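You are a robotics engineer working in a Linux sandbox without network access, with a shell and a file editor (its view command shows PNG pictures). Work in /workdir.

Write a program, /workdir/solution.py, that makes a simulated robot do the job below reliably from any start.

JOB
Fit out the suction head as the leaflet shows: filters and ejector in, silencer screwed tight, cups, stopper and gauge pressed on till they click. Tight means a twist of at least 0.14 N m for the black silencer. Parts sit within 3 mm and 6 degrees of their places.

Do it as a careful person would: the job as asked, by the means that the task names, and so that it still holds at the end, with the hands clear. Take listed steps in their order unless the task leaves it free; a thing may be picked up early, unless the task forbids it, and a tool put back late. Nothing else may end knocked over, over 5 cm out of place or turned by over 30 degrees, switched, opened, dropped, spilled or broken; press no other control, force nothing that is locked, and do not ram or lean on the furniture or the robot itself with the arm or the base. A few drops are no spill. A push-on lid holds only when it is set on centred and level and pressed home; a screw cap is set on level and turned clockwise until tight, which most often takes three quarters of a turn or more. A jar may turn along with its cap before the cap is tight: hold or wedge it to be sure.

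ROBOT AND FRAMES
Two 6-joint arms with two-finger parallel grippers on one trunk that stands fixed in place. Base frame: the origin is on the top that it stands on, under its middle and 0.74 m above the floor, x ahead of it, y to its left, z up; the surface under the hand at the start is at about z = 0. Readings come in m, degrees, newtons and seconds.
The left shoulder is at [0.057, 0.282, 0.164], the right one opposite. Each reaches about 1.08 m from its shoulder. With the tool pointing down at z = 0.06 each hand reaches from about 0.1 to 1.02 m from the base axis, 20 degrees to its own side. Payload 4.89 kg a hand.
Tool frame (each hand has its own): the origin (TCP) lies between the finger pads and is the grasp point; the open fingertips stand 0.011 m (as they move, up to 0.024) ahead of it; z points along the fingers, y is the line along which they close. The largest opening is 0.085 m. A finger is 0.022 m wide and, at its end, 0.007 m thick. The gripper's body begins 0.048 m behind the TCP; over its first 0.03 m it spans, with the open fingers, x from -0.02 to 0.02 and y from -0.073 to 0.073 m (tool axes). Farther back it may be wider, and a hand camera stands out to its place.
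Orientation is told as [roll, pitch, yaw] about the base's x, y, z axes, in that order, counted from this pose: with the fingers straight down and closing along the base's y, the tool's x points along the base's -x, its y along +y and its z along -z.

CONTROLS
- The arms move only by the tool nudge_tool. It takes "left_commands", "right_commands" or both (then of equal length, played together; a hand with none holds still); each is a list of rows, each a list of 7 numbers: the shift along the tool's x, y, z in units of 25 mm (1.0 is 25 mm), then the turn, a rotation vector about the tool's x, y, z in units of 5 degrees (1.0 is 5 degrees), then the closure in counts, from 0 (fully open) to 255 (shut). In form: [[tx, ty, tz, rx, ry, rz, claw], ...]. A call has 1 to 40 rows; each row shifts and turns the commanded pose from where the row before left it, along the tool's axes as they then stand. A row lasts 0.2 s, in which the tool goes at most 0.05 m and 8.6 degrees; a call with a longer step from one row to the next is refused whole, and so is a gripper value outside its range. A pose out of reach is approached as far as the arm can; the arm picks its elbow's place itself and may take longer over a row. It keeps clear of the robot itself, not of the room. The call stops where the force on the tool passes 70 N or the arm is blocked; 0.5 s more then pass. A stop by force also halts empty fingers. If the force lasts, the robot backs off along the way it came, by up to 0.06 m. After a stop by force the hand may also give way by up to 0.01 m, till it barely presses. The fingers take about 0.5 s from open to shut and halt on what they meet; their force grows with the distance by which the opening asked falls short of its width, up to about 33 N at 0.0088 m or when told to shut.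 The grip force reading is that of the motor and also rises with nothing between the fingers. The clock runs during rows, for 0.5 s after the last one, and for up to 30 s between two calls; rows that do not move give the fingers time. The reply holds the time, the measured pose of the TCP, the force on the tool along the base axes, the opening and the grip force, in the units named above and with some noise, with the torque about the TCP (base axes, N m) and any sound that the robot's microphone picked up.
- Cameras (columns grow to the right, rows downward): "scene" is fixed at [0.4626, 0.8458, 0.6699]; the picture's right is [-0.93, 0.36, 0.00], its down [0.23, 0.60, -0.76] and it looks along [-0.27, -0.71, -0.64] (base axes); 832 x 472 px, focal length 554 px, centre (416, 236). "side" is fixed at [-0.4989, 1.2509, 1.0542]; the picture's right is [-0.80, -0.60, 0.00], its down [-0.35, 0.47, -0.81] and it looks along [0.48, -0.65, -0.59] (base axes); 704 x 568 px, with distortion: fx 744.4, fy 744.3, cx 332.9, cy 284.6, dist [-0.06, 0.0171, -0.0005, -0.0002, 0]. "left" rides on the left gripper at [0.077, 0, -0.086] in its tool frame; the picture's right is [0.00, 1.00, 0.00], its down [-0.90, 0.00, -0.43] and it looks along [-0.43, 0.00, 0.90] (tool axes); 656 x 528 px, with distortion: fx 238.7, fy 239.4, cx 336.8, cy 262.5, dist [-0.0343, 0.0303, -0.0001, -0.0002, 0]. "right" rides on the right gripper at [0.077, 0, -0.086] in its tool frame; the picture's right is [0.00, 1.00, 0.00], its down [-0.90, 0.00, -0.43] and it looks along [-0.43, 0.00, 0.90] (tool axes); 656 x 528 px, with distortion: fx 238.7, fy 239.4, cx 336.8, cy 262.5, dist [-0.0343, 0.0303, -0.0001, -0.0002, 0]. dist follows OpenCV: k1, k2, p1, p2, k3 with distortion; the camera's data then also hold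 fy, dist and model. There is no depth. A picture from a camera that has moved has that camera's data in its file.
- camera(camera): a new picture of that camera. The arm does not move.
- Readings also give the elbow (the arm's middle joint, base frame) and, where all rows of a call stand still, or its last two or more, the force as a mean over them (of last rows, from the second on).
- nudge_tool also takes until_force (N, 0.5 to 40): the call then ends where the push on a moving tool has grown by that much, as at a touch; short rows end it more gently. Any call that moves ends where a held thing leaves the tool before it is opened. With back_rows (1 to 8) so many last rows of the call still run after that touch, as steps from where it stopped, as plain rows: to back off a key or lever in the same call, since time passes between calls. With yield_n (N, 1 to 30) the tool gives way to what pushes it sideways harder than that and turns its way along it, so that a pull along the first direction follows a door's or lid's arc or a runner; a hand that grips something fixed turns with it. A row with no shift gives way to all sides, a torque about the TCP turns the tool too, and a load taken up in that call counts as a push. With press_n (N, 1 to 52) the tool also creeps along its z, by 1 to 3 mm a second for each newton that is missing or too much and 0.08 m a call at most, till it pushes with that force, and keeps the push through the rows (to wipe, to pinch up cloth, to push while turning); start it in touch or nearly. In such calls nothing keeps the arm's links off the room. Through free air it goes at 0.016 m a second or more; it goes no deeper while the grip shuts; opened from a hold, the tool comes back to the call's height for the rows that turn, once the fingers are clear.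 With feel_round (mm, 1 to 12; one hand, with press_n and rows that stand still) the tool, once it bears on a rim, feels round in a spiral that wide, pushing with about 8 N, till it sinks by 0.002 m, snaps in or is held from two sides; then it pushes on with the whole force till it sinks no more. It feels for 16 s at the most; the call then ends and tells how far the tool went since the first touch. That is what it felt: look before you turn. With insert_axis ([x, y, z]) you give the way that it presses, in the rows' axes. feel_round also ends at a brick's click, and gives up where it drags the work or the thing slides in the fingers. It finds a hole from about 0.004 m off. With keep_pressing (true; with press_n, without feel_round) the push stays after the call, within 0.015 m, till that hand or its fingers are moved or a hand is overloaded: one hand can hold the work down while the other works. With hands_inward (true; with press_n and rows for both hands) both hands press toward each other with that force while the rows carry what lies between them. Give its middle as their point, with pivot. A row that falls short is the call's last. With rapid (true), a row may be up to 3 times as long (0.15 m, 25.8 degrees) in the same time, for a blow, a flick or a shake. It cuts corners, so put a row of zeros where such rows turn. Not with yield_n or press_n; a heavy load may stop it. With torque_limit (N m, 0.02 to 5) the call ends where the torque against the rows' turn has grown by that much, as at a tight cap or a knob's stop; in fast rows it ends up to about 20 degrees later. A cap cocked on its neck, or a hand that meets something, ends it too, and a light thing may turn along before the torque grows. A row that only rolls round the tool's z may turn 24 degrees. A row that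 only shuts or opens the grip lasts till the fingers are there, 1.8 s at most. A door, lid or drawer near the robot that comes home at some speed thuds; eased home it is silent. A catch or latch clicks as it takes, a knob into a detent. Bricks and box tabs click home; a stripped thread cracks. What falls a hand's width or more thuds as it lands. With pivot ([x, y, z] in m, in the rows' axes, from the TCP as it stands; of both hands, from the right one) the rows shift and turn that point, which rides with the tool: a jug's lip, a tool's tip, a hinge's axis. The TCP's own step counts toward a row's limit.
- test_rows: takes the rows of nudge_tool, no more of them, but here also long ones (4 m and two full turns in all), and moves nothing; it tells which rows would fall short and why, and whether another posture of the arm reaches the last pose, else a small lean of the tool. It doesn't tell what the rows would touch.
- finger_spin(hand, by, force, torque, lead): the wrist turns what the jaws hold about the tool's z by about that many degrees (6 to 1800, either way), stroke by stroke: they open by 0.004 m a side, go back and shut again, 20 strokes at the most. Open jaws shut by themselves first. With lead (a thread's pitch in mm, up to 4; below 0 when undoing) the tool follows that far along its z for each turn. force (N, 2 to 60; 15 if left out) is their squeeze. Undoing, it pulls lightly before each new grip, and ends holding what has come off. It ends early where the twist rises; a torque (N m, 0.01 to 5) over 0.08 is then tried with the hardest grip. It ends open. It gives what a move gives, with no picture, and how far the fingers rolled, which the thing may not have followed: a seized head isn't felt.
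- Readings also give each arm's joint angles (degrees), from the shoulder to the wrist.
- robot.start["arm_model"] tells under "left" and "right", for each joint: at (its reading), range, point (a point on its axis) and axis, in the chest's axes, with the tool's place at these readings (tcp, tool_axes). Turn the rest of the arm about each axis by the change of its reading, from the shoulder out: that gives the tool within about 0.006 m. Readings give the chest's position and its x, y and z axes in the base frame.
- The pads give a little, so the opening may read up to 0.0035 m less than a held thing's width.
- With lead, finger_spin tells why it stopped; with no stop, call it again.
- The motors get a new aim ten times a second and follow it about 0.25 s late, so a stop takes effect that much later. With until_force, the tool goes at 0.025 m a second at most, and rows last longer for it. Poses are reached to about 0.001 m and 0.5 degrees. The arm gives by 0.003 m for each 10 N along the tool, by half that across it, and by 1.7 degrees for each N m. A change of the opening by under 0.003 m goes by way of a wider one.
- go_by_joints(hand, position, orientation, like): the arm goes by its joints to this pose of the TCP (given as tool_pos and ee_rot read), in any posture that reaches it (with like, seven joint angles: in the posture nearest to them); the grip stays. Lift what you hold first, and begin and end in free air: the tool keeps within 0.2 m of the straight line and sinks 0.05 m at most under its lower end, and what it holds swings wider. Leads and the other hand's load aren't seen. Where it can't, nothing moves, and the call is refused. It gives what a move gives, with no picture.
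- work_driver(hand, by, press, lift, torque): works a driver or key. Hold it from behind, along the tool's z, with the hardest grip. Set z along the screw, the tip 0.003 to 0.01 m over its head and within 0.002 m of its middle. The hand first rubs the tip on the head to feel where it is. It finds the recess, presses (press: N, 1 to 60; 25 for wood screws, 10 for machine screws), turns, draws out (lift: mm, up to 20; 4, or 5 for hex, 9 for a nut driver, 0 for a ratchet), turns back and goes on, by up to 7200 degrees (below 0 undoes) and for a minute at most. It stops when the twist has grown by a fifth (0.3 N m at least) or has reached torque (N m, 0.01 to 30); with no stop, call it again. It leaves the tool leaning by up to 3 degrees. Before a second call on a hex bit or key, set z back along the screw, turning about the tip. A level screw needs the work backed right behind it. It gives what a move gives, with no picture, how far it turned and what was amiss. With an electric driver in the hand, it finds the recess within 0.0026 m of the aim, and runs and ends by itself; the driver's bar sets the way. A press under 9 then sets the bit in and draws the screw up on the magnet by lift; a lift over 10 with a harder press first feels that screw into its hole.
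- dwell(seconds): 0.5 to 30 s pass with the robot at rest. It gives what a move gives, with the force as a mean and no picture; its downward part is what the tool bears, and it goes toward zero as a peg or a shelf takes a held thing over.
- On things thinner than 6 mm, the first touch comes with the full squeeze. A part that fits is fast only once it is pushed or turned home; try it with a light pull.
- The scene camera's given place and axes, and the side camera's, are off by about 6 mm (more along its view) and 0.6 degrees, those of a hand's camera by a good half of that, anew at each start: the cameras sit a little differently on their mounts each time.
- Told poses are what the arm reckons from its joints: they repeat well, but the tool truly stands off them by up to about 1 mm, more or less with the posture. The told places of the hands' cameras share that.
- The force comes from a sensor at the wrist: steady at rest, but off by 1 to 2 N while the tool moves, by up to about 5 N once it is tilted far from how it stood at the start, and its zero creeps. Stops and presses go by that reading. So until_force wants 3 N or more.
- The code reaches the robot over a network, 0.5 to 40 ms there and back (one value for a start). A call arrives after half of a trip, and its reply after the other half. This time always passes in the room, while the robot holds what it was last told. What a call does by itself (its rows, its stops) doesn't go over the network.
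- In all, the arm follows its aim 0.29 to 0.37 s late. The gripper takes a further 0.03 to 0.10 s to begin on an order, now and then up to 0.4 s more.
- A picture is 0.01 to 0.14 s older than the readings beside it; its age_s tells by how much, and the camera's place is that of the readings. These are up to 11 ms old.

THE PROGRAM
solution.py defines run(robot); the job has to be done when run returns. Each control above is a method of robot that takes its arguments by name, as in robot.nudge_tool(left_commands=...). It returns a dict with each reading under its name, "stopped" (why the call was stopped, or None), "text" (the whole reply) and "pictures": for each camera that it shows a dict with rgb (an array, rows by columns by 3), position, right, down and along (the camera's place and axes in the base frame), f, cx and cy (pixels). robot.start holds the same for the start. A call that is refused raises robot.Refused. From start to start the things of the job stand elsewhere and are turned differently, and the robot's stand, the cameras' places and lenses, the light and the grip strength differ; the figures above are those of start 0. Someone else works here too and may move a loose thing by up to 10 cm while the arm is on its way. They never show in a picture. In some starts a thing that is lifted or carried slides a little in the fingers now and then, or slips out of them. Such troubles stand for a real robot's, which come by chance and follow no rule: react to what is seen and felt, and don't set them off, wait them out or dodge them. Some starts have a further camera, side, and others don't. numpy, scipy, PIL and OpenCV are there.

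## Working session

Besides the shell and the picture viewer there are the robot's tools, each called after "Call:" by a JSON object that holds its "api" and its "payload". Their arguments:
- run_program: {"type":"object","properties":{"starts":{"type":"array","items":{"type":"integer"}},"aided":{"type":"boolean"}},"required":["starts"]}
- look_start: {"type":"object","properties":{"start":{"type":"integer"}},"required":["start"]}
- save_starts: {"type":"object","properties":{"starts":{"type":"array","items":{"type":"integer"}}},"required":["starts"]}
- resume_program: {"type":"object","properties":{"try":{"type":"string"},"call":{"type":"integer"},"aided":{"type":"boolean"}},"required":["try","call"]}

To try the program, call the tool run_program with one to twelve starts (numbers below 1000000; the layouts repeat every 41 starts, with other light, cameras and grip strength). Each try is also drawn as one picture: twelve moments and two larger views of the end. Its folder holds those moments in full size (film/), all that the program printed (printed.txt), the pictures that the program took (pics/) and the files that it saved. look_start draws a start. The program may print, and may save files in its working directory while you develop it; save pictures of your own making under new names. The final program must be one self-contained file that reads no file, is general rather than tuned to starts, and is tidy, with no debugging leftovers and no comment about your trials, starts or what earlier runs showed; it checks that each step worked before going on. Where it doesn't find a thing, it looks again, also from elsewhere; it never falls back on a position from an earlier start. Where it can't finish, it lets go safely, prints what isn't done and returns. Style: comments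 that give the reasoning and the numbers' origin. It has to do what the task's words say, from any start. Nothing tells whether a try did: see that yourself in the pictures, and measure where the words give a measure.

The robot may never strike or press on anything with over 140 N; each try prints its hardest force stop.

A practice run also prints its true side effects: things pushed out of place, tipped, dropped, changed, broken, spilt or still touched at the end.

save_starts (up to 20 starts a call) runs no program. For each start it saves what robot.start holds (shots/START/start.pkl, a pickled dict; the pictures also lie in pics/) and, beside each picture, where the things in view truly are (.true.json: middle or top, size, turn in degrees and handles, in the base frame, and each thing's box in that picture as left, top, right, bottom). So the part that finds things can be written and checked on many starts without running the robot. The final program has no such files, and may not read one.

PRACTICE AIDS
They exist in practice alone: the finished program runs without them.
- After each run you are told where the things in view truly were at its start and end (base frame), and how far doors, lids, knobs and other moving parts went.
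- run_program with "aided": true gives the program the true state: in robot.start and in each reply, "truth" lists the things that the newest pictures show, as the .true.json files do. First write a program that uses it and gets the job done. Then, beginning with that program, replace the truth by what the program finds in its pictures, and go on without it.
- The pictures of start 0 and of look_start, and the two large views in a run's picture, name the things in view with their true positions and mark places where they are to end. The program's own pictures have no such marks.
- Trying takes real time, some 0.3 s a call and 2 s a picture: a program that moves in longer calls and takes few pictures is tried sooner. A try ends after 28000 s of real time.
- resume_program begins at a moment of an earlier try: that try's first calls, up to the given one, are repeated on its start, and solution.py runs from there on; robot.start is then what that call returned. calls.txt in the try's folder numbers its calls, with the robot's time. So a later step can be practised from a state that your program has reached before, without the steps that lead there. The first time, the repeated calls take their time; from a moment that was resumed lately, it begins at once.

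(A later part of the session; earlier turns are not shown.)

```bash
cd /workdir; ls; ls src dev runs; wc -l src/*; cat src/a_model.py
```

```text
dev
pics
runs
shots
solution.py
src
start0
dev:
closeups.py
crops.py
e1.py
e2.py
e3.py
e4.py
e5.py
e6.py
kin0.py
lib0.py
lib1.py
list.py
mont.py
sheet.py
t1.py
t2.py
t3.py
t4.py
t_head.py
t_parts.py
t_static.py
vis0.py

runs:
003_start0
004_start0
005_start0
006_start0
007_start11
007_start12
007_start15
007_start3
007_start4
007_start9
008_start0

src:
a_model.py
b_vision.py
  301 src/a_model.py
  453 src/b_vision.py
  754 total
"""Fit out the suction head: filters, cups, ejector, silencer, stopper and gauge.

The hand cameras survey the bench and are calibrated on the head's bores. Every part is a
solid of revolution, so its pose follows from its outline in two close pictures. A planner
picks arm and grip so that both the pick and the fitting are reachable and clear; a part
that cannot be fitted from the way it lies is set down another way first. Each fitting is
checked by feel and by sight before the next begins.

Lengths are in metres and angles in degrees. Tables of sizes are in millimetres.
"""
import itertools
from collections import namedtuple

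import cv2
import numpy as np
from scipy.ndimage import map_coordinates, maximum_filter
from scipy.optimize import least_squares
from scipy.spatial.transform import Rotation

MM = 0.001
X, Y, UP = np.eye(3)


# ------------------------------------------------------------------ geometry

def unit(v):
    return v / np.maximum(np.linalg.norm(v, axis=-1, keepdims=True), 1e-12)


def turn(axis, degrees):
    return Rotation.from_rotvec(axis * np.radians(degrees)).as_matrix()


def angle(a, b):
    return np.degrees(np.arccos(np.clip(a @ b, -1, 1)))


def heading(degrees):
    return np.array([np.cos(np.radians(degrees)), np.sin(np.radians(degrees)), 0])


def across(axis):
    """A direction square to axis: the one nearest to y, unless axis itself is near y."""
    hint = Y if abs(axis[1]) < 0.8 else X
    return unit(hint - axis * (hint @ axis))


def grid(*axes):
    return np.stack(np.meshgrid(*axes, indexing="ij"), -1).reshape(-1, len(axes))


def ring(radius, count, height=0.0):
    return np.array([radius * heading(360 * i / count) + height * UP for i in range(count)])


class Pose(namedtuple("Pose", "p R")):
    """A position and the axes that go with it, as the columns of R."""

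    def to_world(self, points):
        return self.p + np.asarray(points) @ self.R.T

    def to_local(self, points):
        return (np.asarray(points) - self.p) @ self.R

    def moved(self, shift):
        return Pose(self.p + shift, self.R)


def on_bench(x, y, yaw):
    return Pose(np.array([x, y, 0.0]), turn(UP, yaw))


class Solid:
    """An obstacle: a box, or a cylinder about its own z, given by its half sizes."""

    def __init__(self, pose, half, is_round=False):
        self.pose, self.half, self.is_round = pose, np.asarray(half, float), is_round
        self.radius = np.linalg.norm(self.half)

    def distance(self, points):
        q = np.abs(self.pose.to_local(points))
        if self.is_round:
            q = np.stack([np.hypot(q[..., 0], q[..., 1]), q[..., 2]], -1)
        q = q - self.half
        return np.linalg.norm(np.maximum(q, 0), axis=-1) + np.minimum(q.max(-1), 0)


def box(frame, low, high):
    low, high = np.array(low) * MM, np.array(high) * MM
    return Solid(Pose(frame.to_world((low + high) / 2), frame.R), (high - low) / 2)


def rod(start, end, radius):
    axis = unit(end - start)
    side = across(axis)
    pose = Pose((start + end) / 2, np.column_stack([np.cross(side, axis), side, axis]))
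    return Solid(pose, [radius, np.linalg.norm(end - start) / 2], True)


# --------------------------------------------------------------------- parts

class Silhouette:
    """By how much a line of sight misses a solid of revolution (below 0: it hits).

    That depends only on the line's angle to the axis and on its offset from the solid's
    middle, along and across the axis, so it is tabulated once.
    """
    CELL, HALF, STEP = 0.25 * MM, 140, 3

    def __init__(self, profile, middle, one_sided=False):
        around = ring(1, 48)
        layers = []
        for tilt in np.radians(np.arange(0, 181, self.STEP)):
            rims = [np.column_stack([r * around[:, 1], (h - middle) * np.sin(tilt)
                                     + r * around[:, 0] * np.cos(tilt)]) for h, r in profile]
            # Drawn twice as fine as the table, with four more bits for the corners.
            mask = np.zeros((4 * self.HALF + 1,) * 2, np.uint8)
            for pair in zip(rims, rims[1:]):
                corners = np.round((np.vstack(pair) / self.CELL + self.HALF) * 32)
                cv2.fillConvexPoly(mask, cv2.convexHull(corners.astype(np.int32)), 1, shift=4)
            signed = (cv2.distanceTransform(1 - mask, cv2.DIST_L2, cv2.DIST_MASK_PRECISE)
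                      - cv2.distanceTransform(mask, cv2.DIST_L2, cv2.DIST_MASK_PRECISE) + mask)
            layers.append(signed[::2, 2 * self.HALF::2] * self.CELL / 2
                          + (one_sided and tilt > np.pi / 2))
        self.table = np.array(layers, np.float32)

    def miss(self, centres, axes, eyes, rays):
        """One row for each pose (centres, axes), one column for each line (eyes, rays)."""
        offset = eyes - centres[:, None]
        offset = offset - (offset * rays).sum(-1, keepdims=True) * rays
        cos = np.clip(-axes @ rays.T, -0.999999, 0.999999)
        along = np.einsum("pnk,pk->pn", offset, axes) / np.sqrt(1 - cos ** 2)
        aside = np.sqrt(np.maximum((offset ** 2).sum(-1) - along ** 2, 0))
        index = [np.degrees(np.arccos(cos)) / self.STEP,
                 along / self.CELL + self.HALF, aside / self.CELL]
        return map_coordinates(self.table, index, order=1, mode="nearest")


class Kind:
    """A kind of part.

    profile: (height, radius) from the end that meets the head to the top.
    grip:    the heights between which the pads may hold it.
    seat:    the height of its foot over the bench once it is home.
    fixing:  "drop" (it lies in its bore), "click" or "screw".
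    """

    def __init__(self, name, colour, profile, grip, seat, fixing, dial=None):
        self.name, self.colour, self.fixing = name, colour, fixing
        self.profile = np.array(profile) * MM
        self.length = self.profile[-1, 0]
        self.grip, self.seat = np.array(grip) * MM, seat * MM
        self.width = 2 * max(r for h, r in self.profile if h >= self.grip[0])
        self.radius = np.hypot(*(self.profile - [self.length / 2, 0]).T).max()
        self.dial = dial
        self.cache = {}

    def faces(self, seated=False):
        """The outlines that the part shows, by colour. A stem is hidden once it is in."""
        hidden = seated and self.profile[0, 1] < 6 * MM
        if hidden not in self.cache:
            profile, middle = self.profile, self.length / 2
            if hidden:
                cut = PORT_TOP - self.seat
                profile = np.vstack([[cut, np.interp(cut, *profile.T)], profile[profile[:, 0] > cut]])
            faces = {}
            if self.dial:
                profile = profile[profile[:, 1] > self.width / 4]
                faces["white"] = Silhouette([(self.length, self.dial * MM)] * 2, middle, True)
            self.cache[hidden] = {self.colour: Silhouette(profile, middle), **faces}
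        return self.cache[hidden]


# Sizes as measured on the parts in side view, and seats as felt with each part pressed home.
FILTER = Kind("filter", "white", [(0, 3), (1.5, 4), (13.5, 4), (13.5, 6.2), (23.7, 6.2), (24.5, 5.4)],
              (13.5, 24), 39, "drop")
SMALL_CUP = Kind("small cup", "orange", [(0, 10.8), (0.7, 11.3), (12, 11.3), (15, 12), (18.5, 11.3),
                                         (22, 12), (26, 11.3), (32.3, 13.4), (33, 13.4)],
                 (14, 33), 41, "click")
LARGE_CUP = Kind("large cup", "blue", [(0, 10.8), (0.7, 11.3), (12, 11.3), (15, 15.7), (18.5, 12.7),
                                       (22, 15.7), (26, 12.7), (32.3, 17.4), (33, 17.4)],
                 (14, 33), 41, "click")
EJECTOR = Kind("ejector", "green", [(0, 3.8), (2, 5.4), (20.5, 5.4), (21.2, 4.8), (22.8, 4.8),
                                    (23.5, 5.4), (35.2, 5.4), (36, 4.7)], (18, 35), 36, "drop")
SILENCER = Kind("silencer", "black", [(0, 13), (1.2, 14.3), (13, 14.3), (13.5, 13.5), (36, 13.5),
                                      (38, 11.8)], (8, 36), 41, "screw")
STOPPER = Kind("stopper", "red", [(0, 2.8), (1.5, 3.8), (12, 3.8), (12, 7.9), (25.2, 7.9), (26, 7.1)],
               (12, 25), 38, "click")
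GAUGE = Kind("gauge", "black", [(0, 2.8), (1.5, 3.8), (12, 3.8), (12, 6.8), (16, 6.8), (16, 18.3),
                                (17.7, 19.9), (32, 19.9), (33, 19.2)], (18, 32), 38.5, "click", dial=18)
KINDS = (FILTER, SMALL_CUP, LARGE_CUP, EJECTOR, SILENCER, STOPPER, GAUGE)


class Part(namedtuple("Part", "kind centre axis")):
    """A part's middle and the way its top points, on the bench or in a tool's frame."""

    def at(self, height):
        return self.centre + (height - self.kind.length / 2) * self.axis

    def heights(self):
        """Its lowest and its highest point."""
        h, r = self.kind.profile.T
        middles = self.centre[2] + (h - self.kind.length / 2) * self.axis[2]
        spread = r * np.hypot(*self.axis[:2])
        return (middles - spread).min(), (middles + spread).max()

    def to_world(self, pose):
        return Part(self.kind, pose.to_world(self.centre), pose.R @ self.axis)

    def to_local(self, pose):
        return Part(self.kind, pose.to_local(self.centre), self.axis @ pose.R)

    def solids(self):
        """Two cylinders: its lower end, and the rest from where it widens."""
        h, r = self.kind.profile.T
        split = max(h[r > 0.85 * r.max()].min() - 2 * MM, 2 * MM)
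        return [rod(self.at(0), self.at(split), r[h <= max(split, 2 * MM)].max()),
                rod(self.at(split), self.at(self.kind.length), r.max())]


def standing(kind, foot):
    return Part(kind, foot + kind.length / 2 * UP, UP)


# ----------------------------------------------------------------- the bench

# The head's ports from its middle, as measured: x, y, height at which the dark of the bore
# begins under its chamfer, radius of the bore, outer radius.
PORTS = np.array([(0, -115.2, 46, 4.4, 9.8), (-27.6, -58.5, 46, 4.4, 9.8), (26.8, -58.5, 49, 6.3, 10.3)]
                 + [(x, y, 48, 4.6, 8.2) for y in (0, 59.3, 118.6) for x in (-28, 28)]) * MM
END_PORT, PLAIN_PORT, BRASS_PORT = 0, 1, 2
TRAY_TOP, PLATE_TOP, PORT_TOP = 6 * MM, 34 * MM, 50 * MM

# The leaflet's steps in their order: each kind, and the ports that take it.
STEPS = ((FILTER, (3, 4, 5, 6, 7, 8)), (SMALL_CUP, (5, 6)), (LARGE_CUP, (3, 4, 7, 8)),
         (EJECTOR, (BRASS_PORT,)), (SILENCER, (BRASS_PORT,)),
         (STOPPER, (PLAIN_PORT,)), (GAUGE, (END_PORT,)))

# The two trays as measured: half sizes, then x, y, radius and top of each socket or peg.
SOCKET_TRAY = ((80.5, 102.5), [(x, y, 10, 21) for x in (0, -47) for y in (85, 40, -4.5, -66.5)]
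               + [(55, 40, 10, 21), (55, -50, 6.5, 15)])
PEG_TRAY = ((62, 89.5), [(x, y, 6.5, 15) for x in (-34, 34) for y in (-62, 0, 62)])
BIN_HALF, BIN_TOP = np.array([118, 72]), 128
LEAFLET_HALF, LEAFLET_TOP = 210, np.array([193, 0, 265])    # its top edge from its foot

# The robot's own fixed parts as measured: the mast's foot, bar and pole, and the arms' feet.
BASE = Pose(np.zeros(3), np.eye(3))
TRUNK = [rod(0 * UP, 0.075 * UP, 0.05), box(BASE, (-130, -25, 70), (70, 25, 110)),
         rod(np.array([-0.01, 0, 0.1]), np.array([-0.17, 0, 0.9]), 0.02)]
TRUNK += [rod(np.array([0.06, y, 0]), np.array([0.06, y, 0.1]), 0.078) for y in (-0.42, 0.42)]


def head_solids(head):
    solids = [box(head, (-48, -138, 0), (48, 145, PLATE_TOP / MM))]
    solids += [box(head, (-74, y - 15, 0), (74, y + 15, 19)) for y in (-96, 104)]     # clamps
    return solids + [rod(head.to_world([x, y, PLATE_TOP]), head.to_world([x, y, PORT_TOP]), r)
                     for x, y, _, _, r in PORTS]


def wall_solids(head):
    """The head is clamped to the bench, so the walls stand at fixed distances from it."""
    frame = on_bench(*head.p[:2], 0)
    return [box(frame, (450, -900, 0), (550, 900, 1500)), box(frame, (-900, -920, 0), (550, -820, 1500))]


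def tray_solids(pose, tray):
    (x, y), pegs = tray
    return [box(pose, (-x, -y, 0), (x, y, TRAY_TOP / MM))] + [
        rod(pose.to_world([x, y, 0]), pose.to_world([x, y, top]), r) for x, y, r, top in np.array(pegs) * MM]


def leaflet_solids(pose):
    """A block whose front is the sheet, deep enough to take in the stand behind it."""
    lean = Pose(pose.p, pose.R @ turn(Y, angle(unit(LEAFLET_TOP), UP)))
    return [box(lean, (-2, -LEAFLET_HALF - 4, 0), (250, LEAFLET_HALF + 4, np.linalg.norm(LEAFLET_TOP) + 4))]


# --------------------------------------------------------------- the gripper

LENS = np.array([0.077, 0, -0.086])


def tip_reach(gap):
    """How far the fingertips stand ahead of the TCP: they swing on 57.5 mm links."""
    return np.sqrt(57.5 ** 2 - (gap / MM / 2 - 5.7) ** 2) * MM - 33 * MM


def finger_boxes(gap):
    """Low and high corners (tool frame, as measured) of pads, their backs and the links."""
    half, tip = gap / MM / 2, tip_reach(gap) / MM
    one = [((-11, half, tip - 8), (11, half + 7.5, tip)),
           ((-11, half, tip - 38), (11, half + 13, tip - 7)),
           ((-14, half, tip - 47), (14, half + 16, tip - 38)),
           ((-20, half, tip - 75), (20, half + 32, tip - 47))]
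    return one + [((a[0], -b[1], a[2]), (b[0], -a[1], b[2])) for a, b in one]


# The palm, the links' roots, the camera with its stem, and the box opposite it.
PALM_BOXES = [((-27, -38, -100), (20, 38, -44)), ((-14, -72, -95), (14, 72, -62)),
              ((65, -15, -119), (102, 15, -83)), ((35, -7, -126), (70, 7, -100)),
              ((-56, -18, -123), (-30, 18, -83))]
```

```bash
cd /workdir; cat src/b_vision.py
```

```text
# -------------------------------------------------------------------- seeing

# Hue and least strength of each paint against the bench's grey, in the plane of
# log(red / green) and log(blue / green), as measured: direction, leeway, strength.
PAINTS = {"blue": (150, 22, 0.4), "orange": (-47, 16, 0.45), "red": (-5, 18, 0.45),
          "green": (-143, 25, 0.35), "brass": (-76, 13, 0.4), "navy": (105, 20, 0.3)}


def ramp(value, low, high):
    return np.clip((value - low) / (high - low), 0, 1)


def blur(image, sigma):
    return cv2.GaussianBlur(image, (0, 0), sigma)


def sample(image, pixels):
    return map_coordinates(image, [pixels[..., 1], pixels[..., 0]], order=1, mode="nearest")


class Camera:
    """What is learnt about one hand camera: how it sits on its mount, and its colour cast."""

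    def __init__(self):
        self.offset = np.zeros(6)       # shift and rotation vector, in its own axes
        self.casts = []


class View:
    """One picture, with the camera's place and the fingers masked."""

    def __init__(self, picture, camera, tool, gap):
        self.camera, self.tool = camera, tool
        self.rgb = picture["rgb"].astype(np.float32)
        self.told = Pose(np.array(picture["position"]), Rotation.from_matrix(
            np.column_stack([picture["right"], picture["down"], picture["along"]])).as_matrix())
        self.focal = np.array([picture["f"], picture.get("fy", picture["f"])])
        self.middle = np.array([picture["cx"], picture["cy"]])
        self.dist = np.array(picture.get("dist", np.zeros(5)), float)
        self.gap = gap
        self.log = np.log(blur(self.rgb, 0.8) + 4)
        upper = self.log[:len(self.log) // 2].reshape(-1, 3)      # mostly bench, no fingers
        camera.casts.append(np.median(upper - upper[:, 1:2], axis=0))
        self.level = np.percentile(upper[:, 1], 65)
        self.aim()

    def aim(self):
        """Take on the camera's calibration and mask what the gripper hides."""
        self.pose = self.placed(self.camera.offset)
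        self.cache = {}
        hidden = np.zeros(self.rgb.shape[:2], np.uint8)
        hidden[:3] = hidden[:, :3] = hidden[:, -3:] = 1
        for low, high in finger_boxes(self.gap):
            corners = self.tool.to_world(grid(*zip(low, high)) * MM)
            cv2.fillConvexPoly(hidden, cv2.convexHull(self.project(corners).astype(np.int32)), 1)
        hidden[int(self.project(self.tool.to_world(-0.03 * UP))[1]):] = 1
        self.open = 1 - cv2.dilate(hidden, np.ones((3, 3))).astype(np.float32)

    def placed(self, offset):
        return Pose(self.told.to_world(offset[:3]), self.told.R @ Rotation.from_rotvec(offset[3:]).as_matrix())

    def project(self, points, pose=None):
        q = (pose or self.pose).to_local(points)
        depth = np.maximum(q[..., 2], 1e-4)
        x, y = np.clip(q[..., 0] / depth, -2, 2), np.clip(q[..., 1] / depth, -2, 2)
        k1, k2, p1, p2, k3 = self.dist
        r = x * x + y * y
        return self.middle + self.focal * np.stack([x * k + 2 * p1 * x * y + p2 * (r + 2 * x * x),
                                                    y * k + 2 * p2 * x * y + p1 * (r + 2 * y * y)], -1)

    def rays(self, pixels):
        if not len(pixels):
            return np.zeros((0, 3))
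        flat = ((pixels - self.middle) / self.focal).reshape(-1, 1, 2)
        flat = cv2.undistortPoints(flat, np.eye(3), self.dist).reshape(-1, 2)
        return unit(np.column_stack([flat, np.ones(len(flat))]) @ self.pose.R.T)

    def grain(self, point):
        """The size of a pixel at that point, were it in the middle of the picture."""
        return np.linalg.norm(point - self.pose.p, axis=-1) / self.focal[0]

    def sees(self, points):
        return sample(self.open, self.project(points))

    def paint(self, colour):
        """For each pixel, how much it looks like that colour: 0 to 1."""
        if colour not in self.cache:
            log = self.log - np.median(self.camera.casts, axis=0).astype(np.float32)
            red, blue = log[..., 0] - log[..., 1], log[..., 2] - log[..., 1]
            light, strength = log[..., 1] - self.level, np.hypot(red, blue)
            plain = 1 - ramp(strength, 0.25, 0.35)
            if colour == "white":       # filters, dial and paper are 0.17 warmer than the bench
                halo = cv2.dilate(ramp(strength, 0.3, 0.4) * (red > blue), np.ones((5, 5)))
                value = ramp(red - blue, 0.03, 0.11) * ramp(light, -1.1, -0.8) * (1 - halo)
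            elif colour == "black":     # the silencer is 0.9 darker than the bench, a tray 0.5
                value = ramp(-light, 0.55, 0.95) * plain
            elif colour == "grey":      # the trays are also 0.1 colder
                value = ramp(blue - red - 0.15 * light, 0.08, 0.16) * plain
            else:
                hue, leeway, least = PAINTS[colour]
                off = np.abs((np.degrees(np.arctan2(blue, red)) - hue + 180) % 360 - 180)
                value = ramp(-off, -leeway - 5, -leeway + 5) * ramp(strength, least - 0.2, least + 0.1)
            self.cache[colour] = value.astype(np.float32)
        return self.cache[colour]

    def edges(self):
        """Every colour edge to a part of a pixel, and its normal."""
        if "edges" not in self.cache:
            red, green, blue = np.moveaxis(np.sqrt(self.rgb + 4), 2, 0)
            # Colour is grainier than brightness, so it is smoothed more.
            layers = [blur((red + green + blue) / 3, 0.6), blur(red - blue, 1.1),
                      blur(green - (red + blue) / 2, 1.1)]
            gy, gx = np.gradient(np.array(layers), axis=(1, 2))
            xx, xy, yy = (gx * gx).sum(0), (gx * gy).sum(0), (gy * gy).sum(0)
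            strength = np.sqrt((xx + yy) / 2 + np.hypot((xx - yy) / 2, xy))
            rows, columns = np.nonzero((strength > 0.07) & (self.open > 0))
            way = 0.5 * np.arctan2(2 * xy, xx - yy)[rows, columns]
            pixels, normals = np.column_stack([columns, rows]), np.column_stack([np.cos(way), np.sin(way)])
            before, here, after = (sample(strength, pixels + k * normals) for k in (-1, 0, 1))
            peak = (here > before) & (here >= after)
            shift = (before - after)[peak] / (before - 2 * here + after)[peak] / 2
            self.cache["edges"] = pixels[peak] + shift[:, None] * normals[peak], normals[peak]
        return self.cache["edges"]

    def outline(self, colour):
        """Lines of sight along the borders of that colour, and a pixel further out."""
        if ("outline", colour) not in self.cache:
            pixels, normals = self.edges()
            pixels, normals = np.vstack([pixels, pixels]), np.vstack([normals, -normals])
            inside, outside = (sample(self.paint(colour), pixels + k * normals) for k in (-2, 2))
            border = (inside > 0.35) & (outside < inside - 0.25)
            if colour == "black":       # against a tray in shadow only the step in brightness tells
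                step = sample(self.log[..., 1], pixels + 2 * normals) - sample(self.log[..., 1], pixels - 2 * normals)
                border = (inside > 0.15) & (step > 0.15)
            pixels, normals = pixels[border], normals[border]
            self.cache["outline", colour] = self.rays(pixels), self.rays(pixels + normals)
        return self.cache["outline", colour]


def blocked(solids, eye, points):
    """Which of the points are hidden from the eye by one of the solids, each taken as a box."""
    hidden = np.zeros(points.shape[:-1], bool)
    for solid in solids:
        half = solid.half[[0, 0, 1]] if solid.is_round else solid.half
        start = solid.pose.to_local(eye)
        way = solid.pose.to_local(points) - start + 1e-12
        first, second = (-half - start) / way, (half - start) / way
        enters, leaves = np.minimum(first, second).max(-1), np.maximum(first, second).min(-1)
        hidden |= (enters < leaves) & (enters < 1) & (leaves > 0)
    return hidden


def vote(views, colour, points, screens=()):
    """How far the views agree that there is this colour at each point; near views count more."""
    total, weights = 0, 0
    for view in views:
        pixels = view.project(points)
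        weight = sample(view.open, pixels) * ~blocked(screens, view.pose.p, points)
        weight = weight * (MM / view.grain(points)) ** 2
        total, weights = total + weight * sample(view.paint(colour), pixels), weights + weight
    return total / (weights + 0.05)


# ------------------------------------------------------------- fixed things

def locate(score, guess, spans, fine=1):
    """The (x, y, yaw) near guess that score likes best: a grid, then finer ones round its best."""
    best, spans, steps = np.array(guess, float), np.array(spans, float), np.array([0.012, 0.012, 6]) / fine
    while steps[0] > 0.5 * MM:
        trials = best + grid(*[np.arange(-(s // d), s // d + 1) * d for s, d in zip(spans, steps)])
        yaw = np.radians(trials[:, 2:])

        def lay(points):
            x, y, z = np.asarray(points).T
            return np.stack([trials[:, :1] + x * np.cos(yaw) - y * np.sin(yaw),
                             trials[:, 1:2] + x * np.sin(yaw) + y * np.cos(yaw), z + 0 * yaw], -1)

        scores = score(lay)
        best, spans, steps = trials[scores.argmax()], steps * 1.01, steps / 2
    return on_bench(*best), scores.max()


def border(half, height, count=7):
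    """Points round a rectangle."""
    along = np.linspace(-0.9, 0.9, count)
    points = np.vstack([grid([-1, 1], along), grid(along, [-1, 1])]) * half
    return np.column_stack([points, np.full(len(points), height)]) * MM


class Chart:
    """The vote for one colour over the whole bench at one height, for quick look-up."""
    CELL = 2 * MM
    XS, YS = np.arange(0, 0.76, CELL), np.arange(-0.8, 0.8, CELL)

    def __init__(self, views, colour, height, screens=()):
        self.points = grid(self.XS, self.YS, [height])
        self.image = vote(views, colour, self.points, screens).reshape(len(self.XS), -1)

    def __call__(self, points):
        return sample(self.image, (points[..., 1::-1] - [self.YS[0], self.XS[0]]) / self.CELL)

    def densest(self, radius):
        return self.points[blur(self.image, radius / self.CELL).argmax()]

    def clear(self, solid, margin=0.0):
        self.image[solid.distance(self.points).reshape(self.image.shape) < margin] = 0


def find_head(views):
    """By its brass port and the pattern of dark bores round it; None if it is not in sight."""
    brass, best = Chart(views, "brass", 0.047), (None, 0.2)
    rims = (PORTS[:, None, :3] + ring(0.009, 6)).reshape(-1, 3)
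    for _ in range(3):
        spot = brass.densest(0.006)
        brass.clear(rod(spot - UP, spot + UP, 0.03))
        # View by view, as the cameras are not calibrated yet and disagree by a bore's width.
        for view in (view for view in views if view.sees(spot[None])[0] > 0.5):
            def contrast(lay):
                bore, rim = (sample(view.log[..., 1], view.project(lay(at))) for at in (PORTS[:, :3], rims))
                darker = np.median(rim.reshape(len(rim), -1, 6), axis=2) - bore
                return (darker.clip(0, 0.5) * view.sees(lay(PORTS[:, :3]))).mean(1)

            found = locate(contrast, [*(spot - PORTS[BRASS_PORT, :3])[:2], 0], [0.013, 0.013, 15], fine=4)
            best = max(best, found, key=lambda pair: pair[1])
    return best[0]


def find_leaflet(views, head):
    """Paper just inside the sheet's foot and sides, and none just outside."""
    def rim(inset):
        top = LEAFLET_TOP * np.array([[0.04], [0.1], [0.16], [0.22], [0.3], [0.4]])
        front = (inset * unit(LEAFLET_TOP) if inset > 0 else inset * X) + np.outer(np.linspace(-190, 190, 12), Y)
        return np.vstack([front] + [top + side * (LEAFLET_HALF - inset) * Y for side in (-1, 1)]) * MM

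    inside, outside = np.vstack([rim(3), rim(12)]), np.vstack([rim(-3), rim(-12)])
    return locate(lambda lay: vote(views, "white", lay(inside)).mean(1) - vote(views, "white", lay(outside)).mean(1),
                  [head.p[0] + 0.24, head.p[1], 0], [0.06, 0.22, 13])


def find_bin(views, screens):
    """Dark blue just inside its foot and the rims of its sides, and none just outside."""
    def rim(inset):
        sides = grid(np.linspace(-0.6, 0.6, 5) * BIN_HALF[0], [-1, 1], [BIN_TOP - 6]) * [1, BIN_HALF[1] - inset, 1]
        return np.vstack([border(BIN_HALF - inset, 3, 5), sides * MM])

    spot = Chart(views, "navy", 0.03, screens).densest(0.04)
    views = [view for view in views if view.sees(spot + ring(0.07, 6)).any()]
    inside, outside = rim(7), rim(-5)
    pose, score = locate(lambda lay: vote(views, "navy", lay(inside)).mean(1)
                         - vote(views, "navy", lay(outside)).mean(1), [*spot[:2], 0], [0.08, 0.06, 48])
    return [box(pose, (*-BIN_HALF, 0), (*BIN_HALF, BIN_TOP))] if score > 0.1 else []


def find_trays(views, screens):
    """Each tray's grey rectangle; the sockets' dark bores tell which way round that one lies."""
    grey, bores = Chart(views, "grey", TRAY_TOP, screens), Chart(views, "black", 0.02, screens)
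    solids = []
    for tray in (SOCKET_TRAY, PEG_TRAY):
        half, pegs = np.array(tray[0]), np.array(tray[1])[:, :3] * MM
        inside = np.vstack([border(half - inset, 0) for inset in (3, 12, 35)])
        outside = np.vstack([border(half + outset, 0) for outset in (3, 12)])
        pose, score = locate(lambda lay: grey(lay(inside)).mean(1) - grey(lay(outside)).mean(1),
                             [*grey.densest(0.05)[:2], 0], [0.08, 0.1, 90])
        if score > 0.3:
            pose = max(pose, Pose(pose.p, pose.R @ turn(UP, 180)), key=lambda p: bores(p.to_world(pegs)).sum())
            solids += tray_solids(pose, tray)
            grey.clear(solids[-1 - len(pegs)], 0.01)
    return solids


def bore_pixel(view, centre, radius, search):
    """Where a bore's middle shows in the picture, from the edge of its dark disc; or None."""
    light, around = blur(view.rgb[..., :2].mean(2), 0.5) + 4, ring(1, 24)

    def at(points):
        return sample(light, view.project(points))

    span = np.arange(-search, search + 1e-6, 0.5 * MM)
    trials = (centre + grid(span, span, [0]))[:, None]
    contrast = np.log(at(trials + around * (radius + 1.2 * MM)) / at(trials + around * (radius - 1.2 * MM)))
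    contrast = contrast.clip(-1, 0.5).mean(1)
    centre, radii = trials[contrast.argmax(), 0], radius + np.arange(-1.5, 1.51, 0.1) * MM
    if contrast.max() < 0.25 or view.sees(centre + around * 2 * radius).min() < 1:
        return None
    circle, step = np.column_stack([around[:, :2], np.ones(24)]), 0.4 * MM * around[:, None]
    for _ in range(2):
        spokes = centre + around[:, None] * radii[:, None]
        found, weight = radii[(at(spokes + step) - at(spokes - step)).argmax(1)], np.ones(24)
        for _ in range(5):
            fit = np.linalg.lstsq(circle * weight[:, None], found * weight, rcond=None)[0]
            weight = 1 / np.hypot(1, (found - circle @ fit) / (0.25 * MM))
        centre = centre + [fit[0], fit[1], 0]
    return view.project(centre)


def calibrate(camera, views, head):
    """Fit the camera's mount and the head's place together to the bores, seen from all round.

    Returns the head as this arm reckons places, or None if the fit is poor.
    """
    spread = np.array([3 * MM] * 3 + [np.radians(0.35)] * 3)     # the mount's stated error
    x = np.r_[head.p[:2], np.degrees(np.arctan2(head.R[1, 0], head.R[0, 0])), camera.offset]
    for search in (12 * MM, 2 * MM):
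        seen = [(view, port[:3], bore_pixel(view, on_bench(*x[:3]).to_world(port[:3]), port[3], search))
                for view in views for port in PORTS]
        seen = [item for item in seen if item[2] is not None]
        if len(seen) < 12:
            return None

        def errors(x):
            head = on_bench(*x[:3])
            pixels = [view.project(head.to_world(port), view.placed(x[3:])) - pixel for view, port, pixel in seen]
            return np.r_[np.ravel(pixels) / 0.25, x[3:] / spread]

        x = least_squares(errors, x, loss="soft_l1", x_scale=np.r_[MM, MM, 0.3, spread]).x
        camera.offset = x[3:]
        for view in views:
            view.aim()
    return on_bench(*x[:3]) if np.median(np.abs(errors(x))) < 2.5 else None


# --------------------------------------------------------------- loose parts

class Outlines:
    """The borders of one kind's colours near a spot, in several views, to fit its pose to."""

    def __init__(self, kind, views, spot, leeway, seated=False):
        self.kind, self.views, self.spot, self.faces = kind, views, spot, kind.faces(seated)
        self.lines = []
        for colour, face in self.faces.items():
            rows = [np.zeros((0, 10))]
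            for view in views:
                rays, beyond = view.outline(colour)
                near = np.linalg.norm(np.cross(rays, spot - view.pose.p), axis=1) < kind.radius + leeway
                eye = np.tile([*view.pose.p, view.grain(spot)], (near.sum(), 1))
                rows.append(np.column_stack([eye, rays[near], beyond[near]]))
            self.lines.append((face, np.vstack(rows)))
        self.grain = np.concatenate([lines[:, 3] for _, lines in self.lines])

    def misses(self, centres, axes, beyond=False):
        """In pixels, one row for each pose."""
        return np.hstack([face.miss(centres, axes, lines[:, :3], lines[:, 7:] if beyond else lines[:, 4:7])
                          for face, lines in self.lines]) / self.grain

    def weights(self, centres, axes, scale):
        """A border counts where it lies near the part's own and faces the same way."""
        misses = self.misses(centres, axes)
        outward = self.misses(centres, axes, True) - misses > 0.15
        return misses, outward / (1 + (misses / scale) ** 2) ** 2

    def fit(self, starts, shift, tilt, frame=BASE, first=4 * MM):
        """Refine each start by robust Gauss-Newton steps, and return the parts and their scores.

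        shift and tilt are how far the truth may lie from a start: along the frame's axes,
        and in degrees about the frame's y and the axis square to it.
        """
        centres, axes = np.array([p.centre for p in starts]), np.array([p.axis for p in starts])
        lever, nudge = 15 * MM, 0.25 * MM
        prior = 0.5 / np.r_[np.ones(3) * shift, np.radians(np.ones(2) * tilt) * lever] ** 2
        gone = np.zeros((len(starts), 5))
        for scale in np.geomspace(first, 0.4 * MM, 14):
            sides = np.array([across(axis) for axis in axes @ frame.R]) @ frame.R.T
            tips = np.stack([np.cross(sides, axes), sides], 1) / lever
            misses, weights = self.weights(centres, axes, np.maximum(scale / self.grain, 0.8))
            slopes = [self.misses(centres + nudge * way, axes) for way in frame.R.T]
            slopes += [self.misses(centres, unit(axes + nudge * tips[:, k])) for k in (0, 1)]
            slopes = (np.stack(slopes, -1) - misses[..., None]) / nudge
            normal = np.einsum("pn,pni,pnj->pij", weights, slopes, slopes) + np.diag(prior + 0.5 / MM ** 2)
            pull = np.einsum("pn,pni,pn->pi", weights, slopes, misses) + prior * gone
            step = -np.linalg.solve(normal, pull[..., None])[..., 0]
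            gone += step
            centres, axes = centres + step[:, :3] @ frame.R.T, unit(axes + np.einsum("pk,pkj->pj", step[:, 3:], tips))
        scores = self.weights(centres, axes, 1.0)[1].sum(1)
        return [Part(self.kind, *pose) for pose in zip(centres, axes)], scores

    def match(self, part):
        """How well the part explains each view: its border's share found, times its colour's."""
        centre, axis = part.centre[None], part.axis[None]
        found = self.weights(centre, axis, 1.5)[1][0]
        eyes = np.vstack([lines[:, :3] for _, lines in self.lines])
        matches = []
        for view in self.views:
            size, grain = 1.5 * self.kind.radius / view.grain(part.centre), view.grain(part.centre)
            span = np.arange(-size // 1, size + 1)
            pixels = view.project(part.centre) + grid(span, span)
            pixels = pixels[sample(view.open, pixels) > 0.5]
            rays, length, filled, area = view.rays(pixels), 0, 0, 0
            inner = np.zeros(len(rays), bool)
            for colour, face in reversed(self.faces.items()):
                misses = face.miss(centre, axis, view.pose.p[None], rays)[0] / grain
                mine = (misses < -0.7) & ~inner
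                length += (np.abs(misses) < 0.5).sum()
                filled, area = filled + sample(view.paint(colour), pixels[mine]).sum(), area + mine.sum()
                inner |= misses < 1
            if length > 8:
                matches.append(min(found[(eyes == view.pose.p).all(1)].sum() / length, 1) * filled / max(area, 1))
        return matches


def identify(kind, views, spot):
    """The pose of a part of this kind near the spot, and how well it fits (0 to 1)."""
    outlines = Outlines(kind, views, spot, 12 * MM)
    if len(outlines.grain) < 10:
        return None, 0
    axes = [UP, -UP] + [heading(h) * np.sin(t) + UP * np.cos(t) for t in np.radians([45, 90])
                        for h in range(0, 360, 30)]
    starts = [Part(kind, spot, axis) for axis in axes]
    starts = [Part(kind, spot + (2 * MM - part.heights()[0]) * UP, part.axis) for part in starts]
    parts, scores = outlines.fit(starts, 20 * MM, 60)
    lowest = np.array([part.heights()[0] for part in parts])
    scores *= ramp(lowest, -8 * MM, -3 * MM)        # nothing is sunk into the bench
    best = parts[scores.argmax()]
    # Most parts stand, and are then known best with their height and axis taken as given.
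    levels = [standing(kind, np.r_[parts[0].centre[:2], z]) for z in (0, TRAY_TOP, PLATE_TOP)]
    upright, upright_scores = outlines.fit(levels, np.array([20, 20, 0.02]) * MM, 0.02, first=2 * MM)
    if upright_scores.max() > 0.9 * scores.max():
        best = standing(kind, upright[upright_scores.argmax()].at(0))
    elif best.heights()[0] < 2 * MM:
        best = Part(kind, best.centre - best.heights()[0] * UP, best.axis)
    matches = sorted(outlines.match(best))[-2:]
    return best, (np.mean(matches) if len(matches) == 2 else 0)


def find_parts(views, screens, low, high):
    """The loose parts between two corners of the bench, each with how well it fits."""
    xs, ys = np.arange(low[0], high[0], 2 * MM), np.arange(low[1], high[1], 2 * MM)
    found = []
    for colour in ("blue", "orange", "green", "red", "white", "black"):
        kinds = [kind for kind in KINDS if colour in kind.faces()]
        # A part's middle shows in its colour from all sides. It lies lower the thinner the part.
        scores, spots = [], []
        for height in np.array([0.5, 1.3, 2]) * min(kind.width for kind in kinds):
            points = grid(xs, ys, [min(height, 0.03)])
            votes = vote(views, colour, points, screens).reshape(len(xs), -1)
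            scores.append(blur(votes, min(kind.width for kind in kinds) / 8 / MM))
            spots.append(points.reshape(len(xs), -1, 3))
        scores, spots = np.array(scores), np.array(spots)
        peaks = (scores == maximum_filter(scores, (5, 7, 7))) & (scores > 0.3)
        for spot in spots[peaks][np.argsort(-scores[peaks])][:14]:
            if any(solid.distance(spot) < 2 * MM for part, fit in found if fit > 0.4 for solid in part.solids()):
                continue
            near = [view for view in views if view.sees(spot[None])[0] > 0.5
                    and not blocked(screens, view.pose.p, spot[None])[0]]
            near = sorted(near, key=lambda view: view.grain(spot))[:4]
            found += [identify(kind, near, spot) for kind in kinds]
    parts = []
    for part, fit in sorted(found, key=lambda pair: -pair[1]):
        if fit > 0.1 and not any(solid.distance(part.centre) < 2 * MM for other, _ in parts for solid in other.solids()):
            parts.append((part, fit))
    return parts
```

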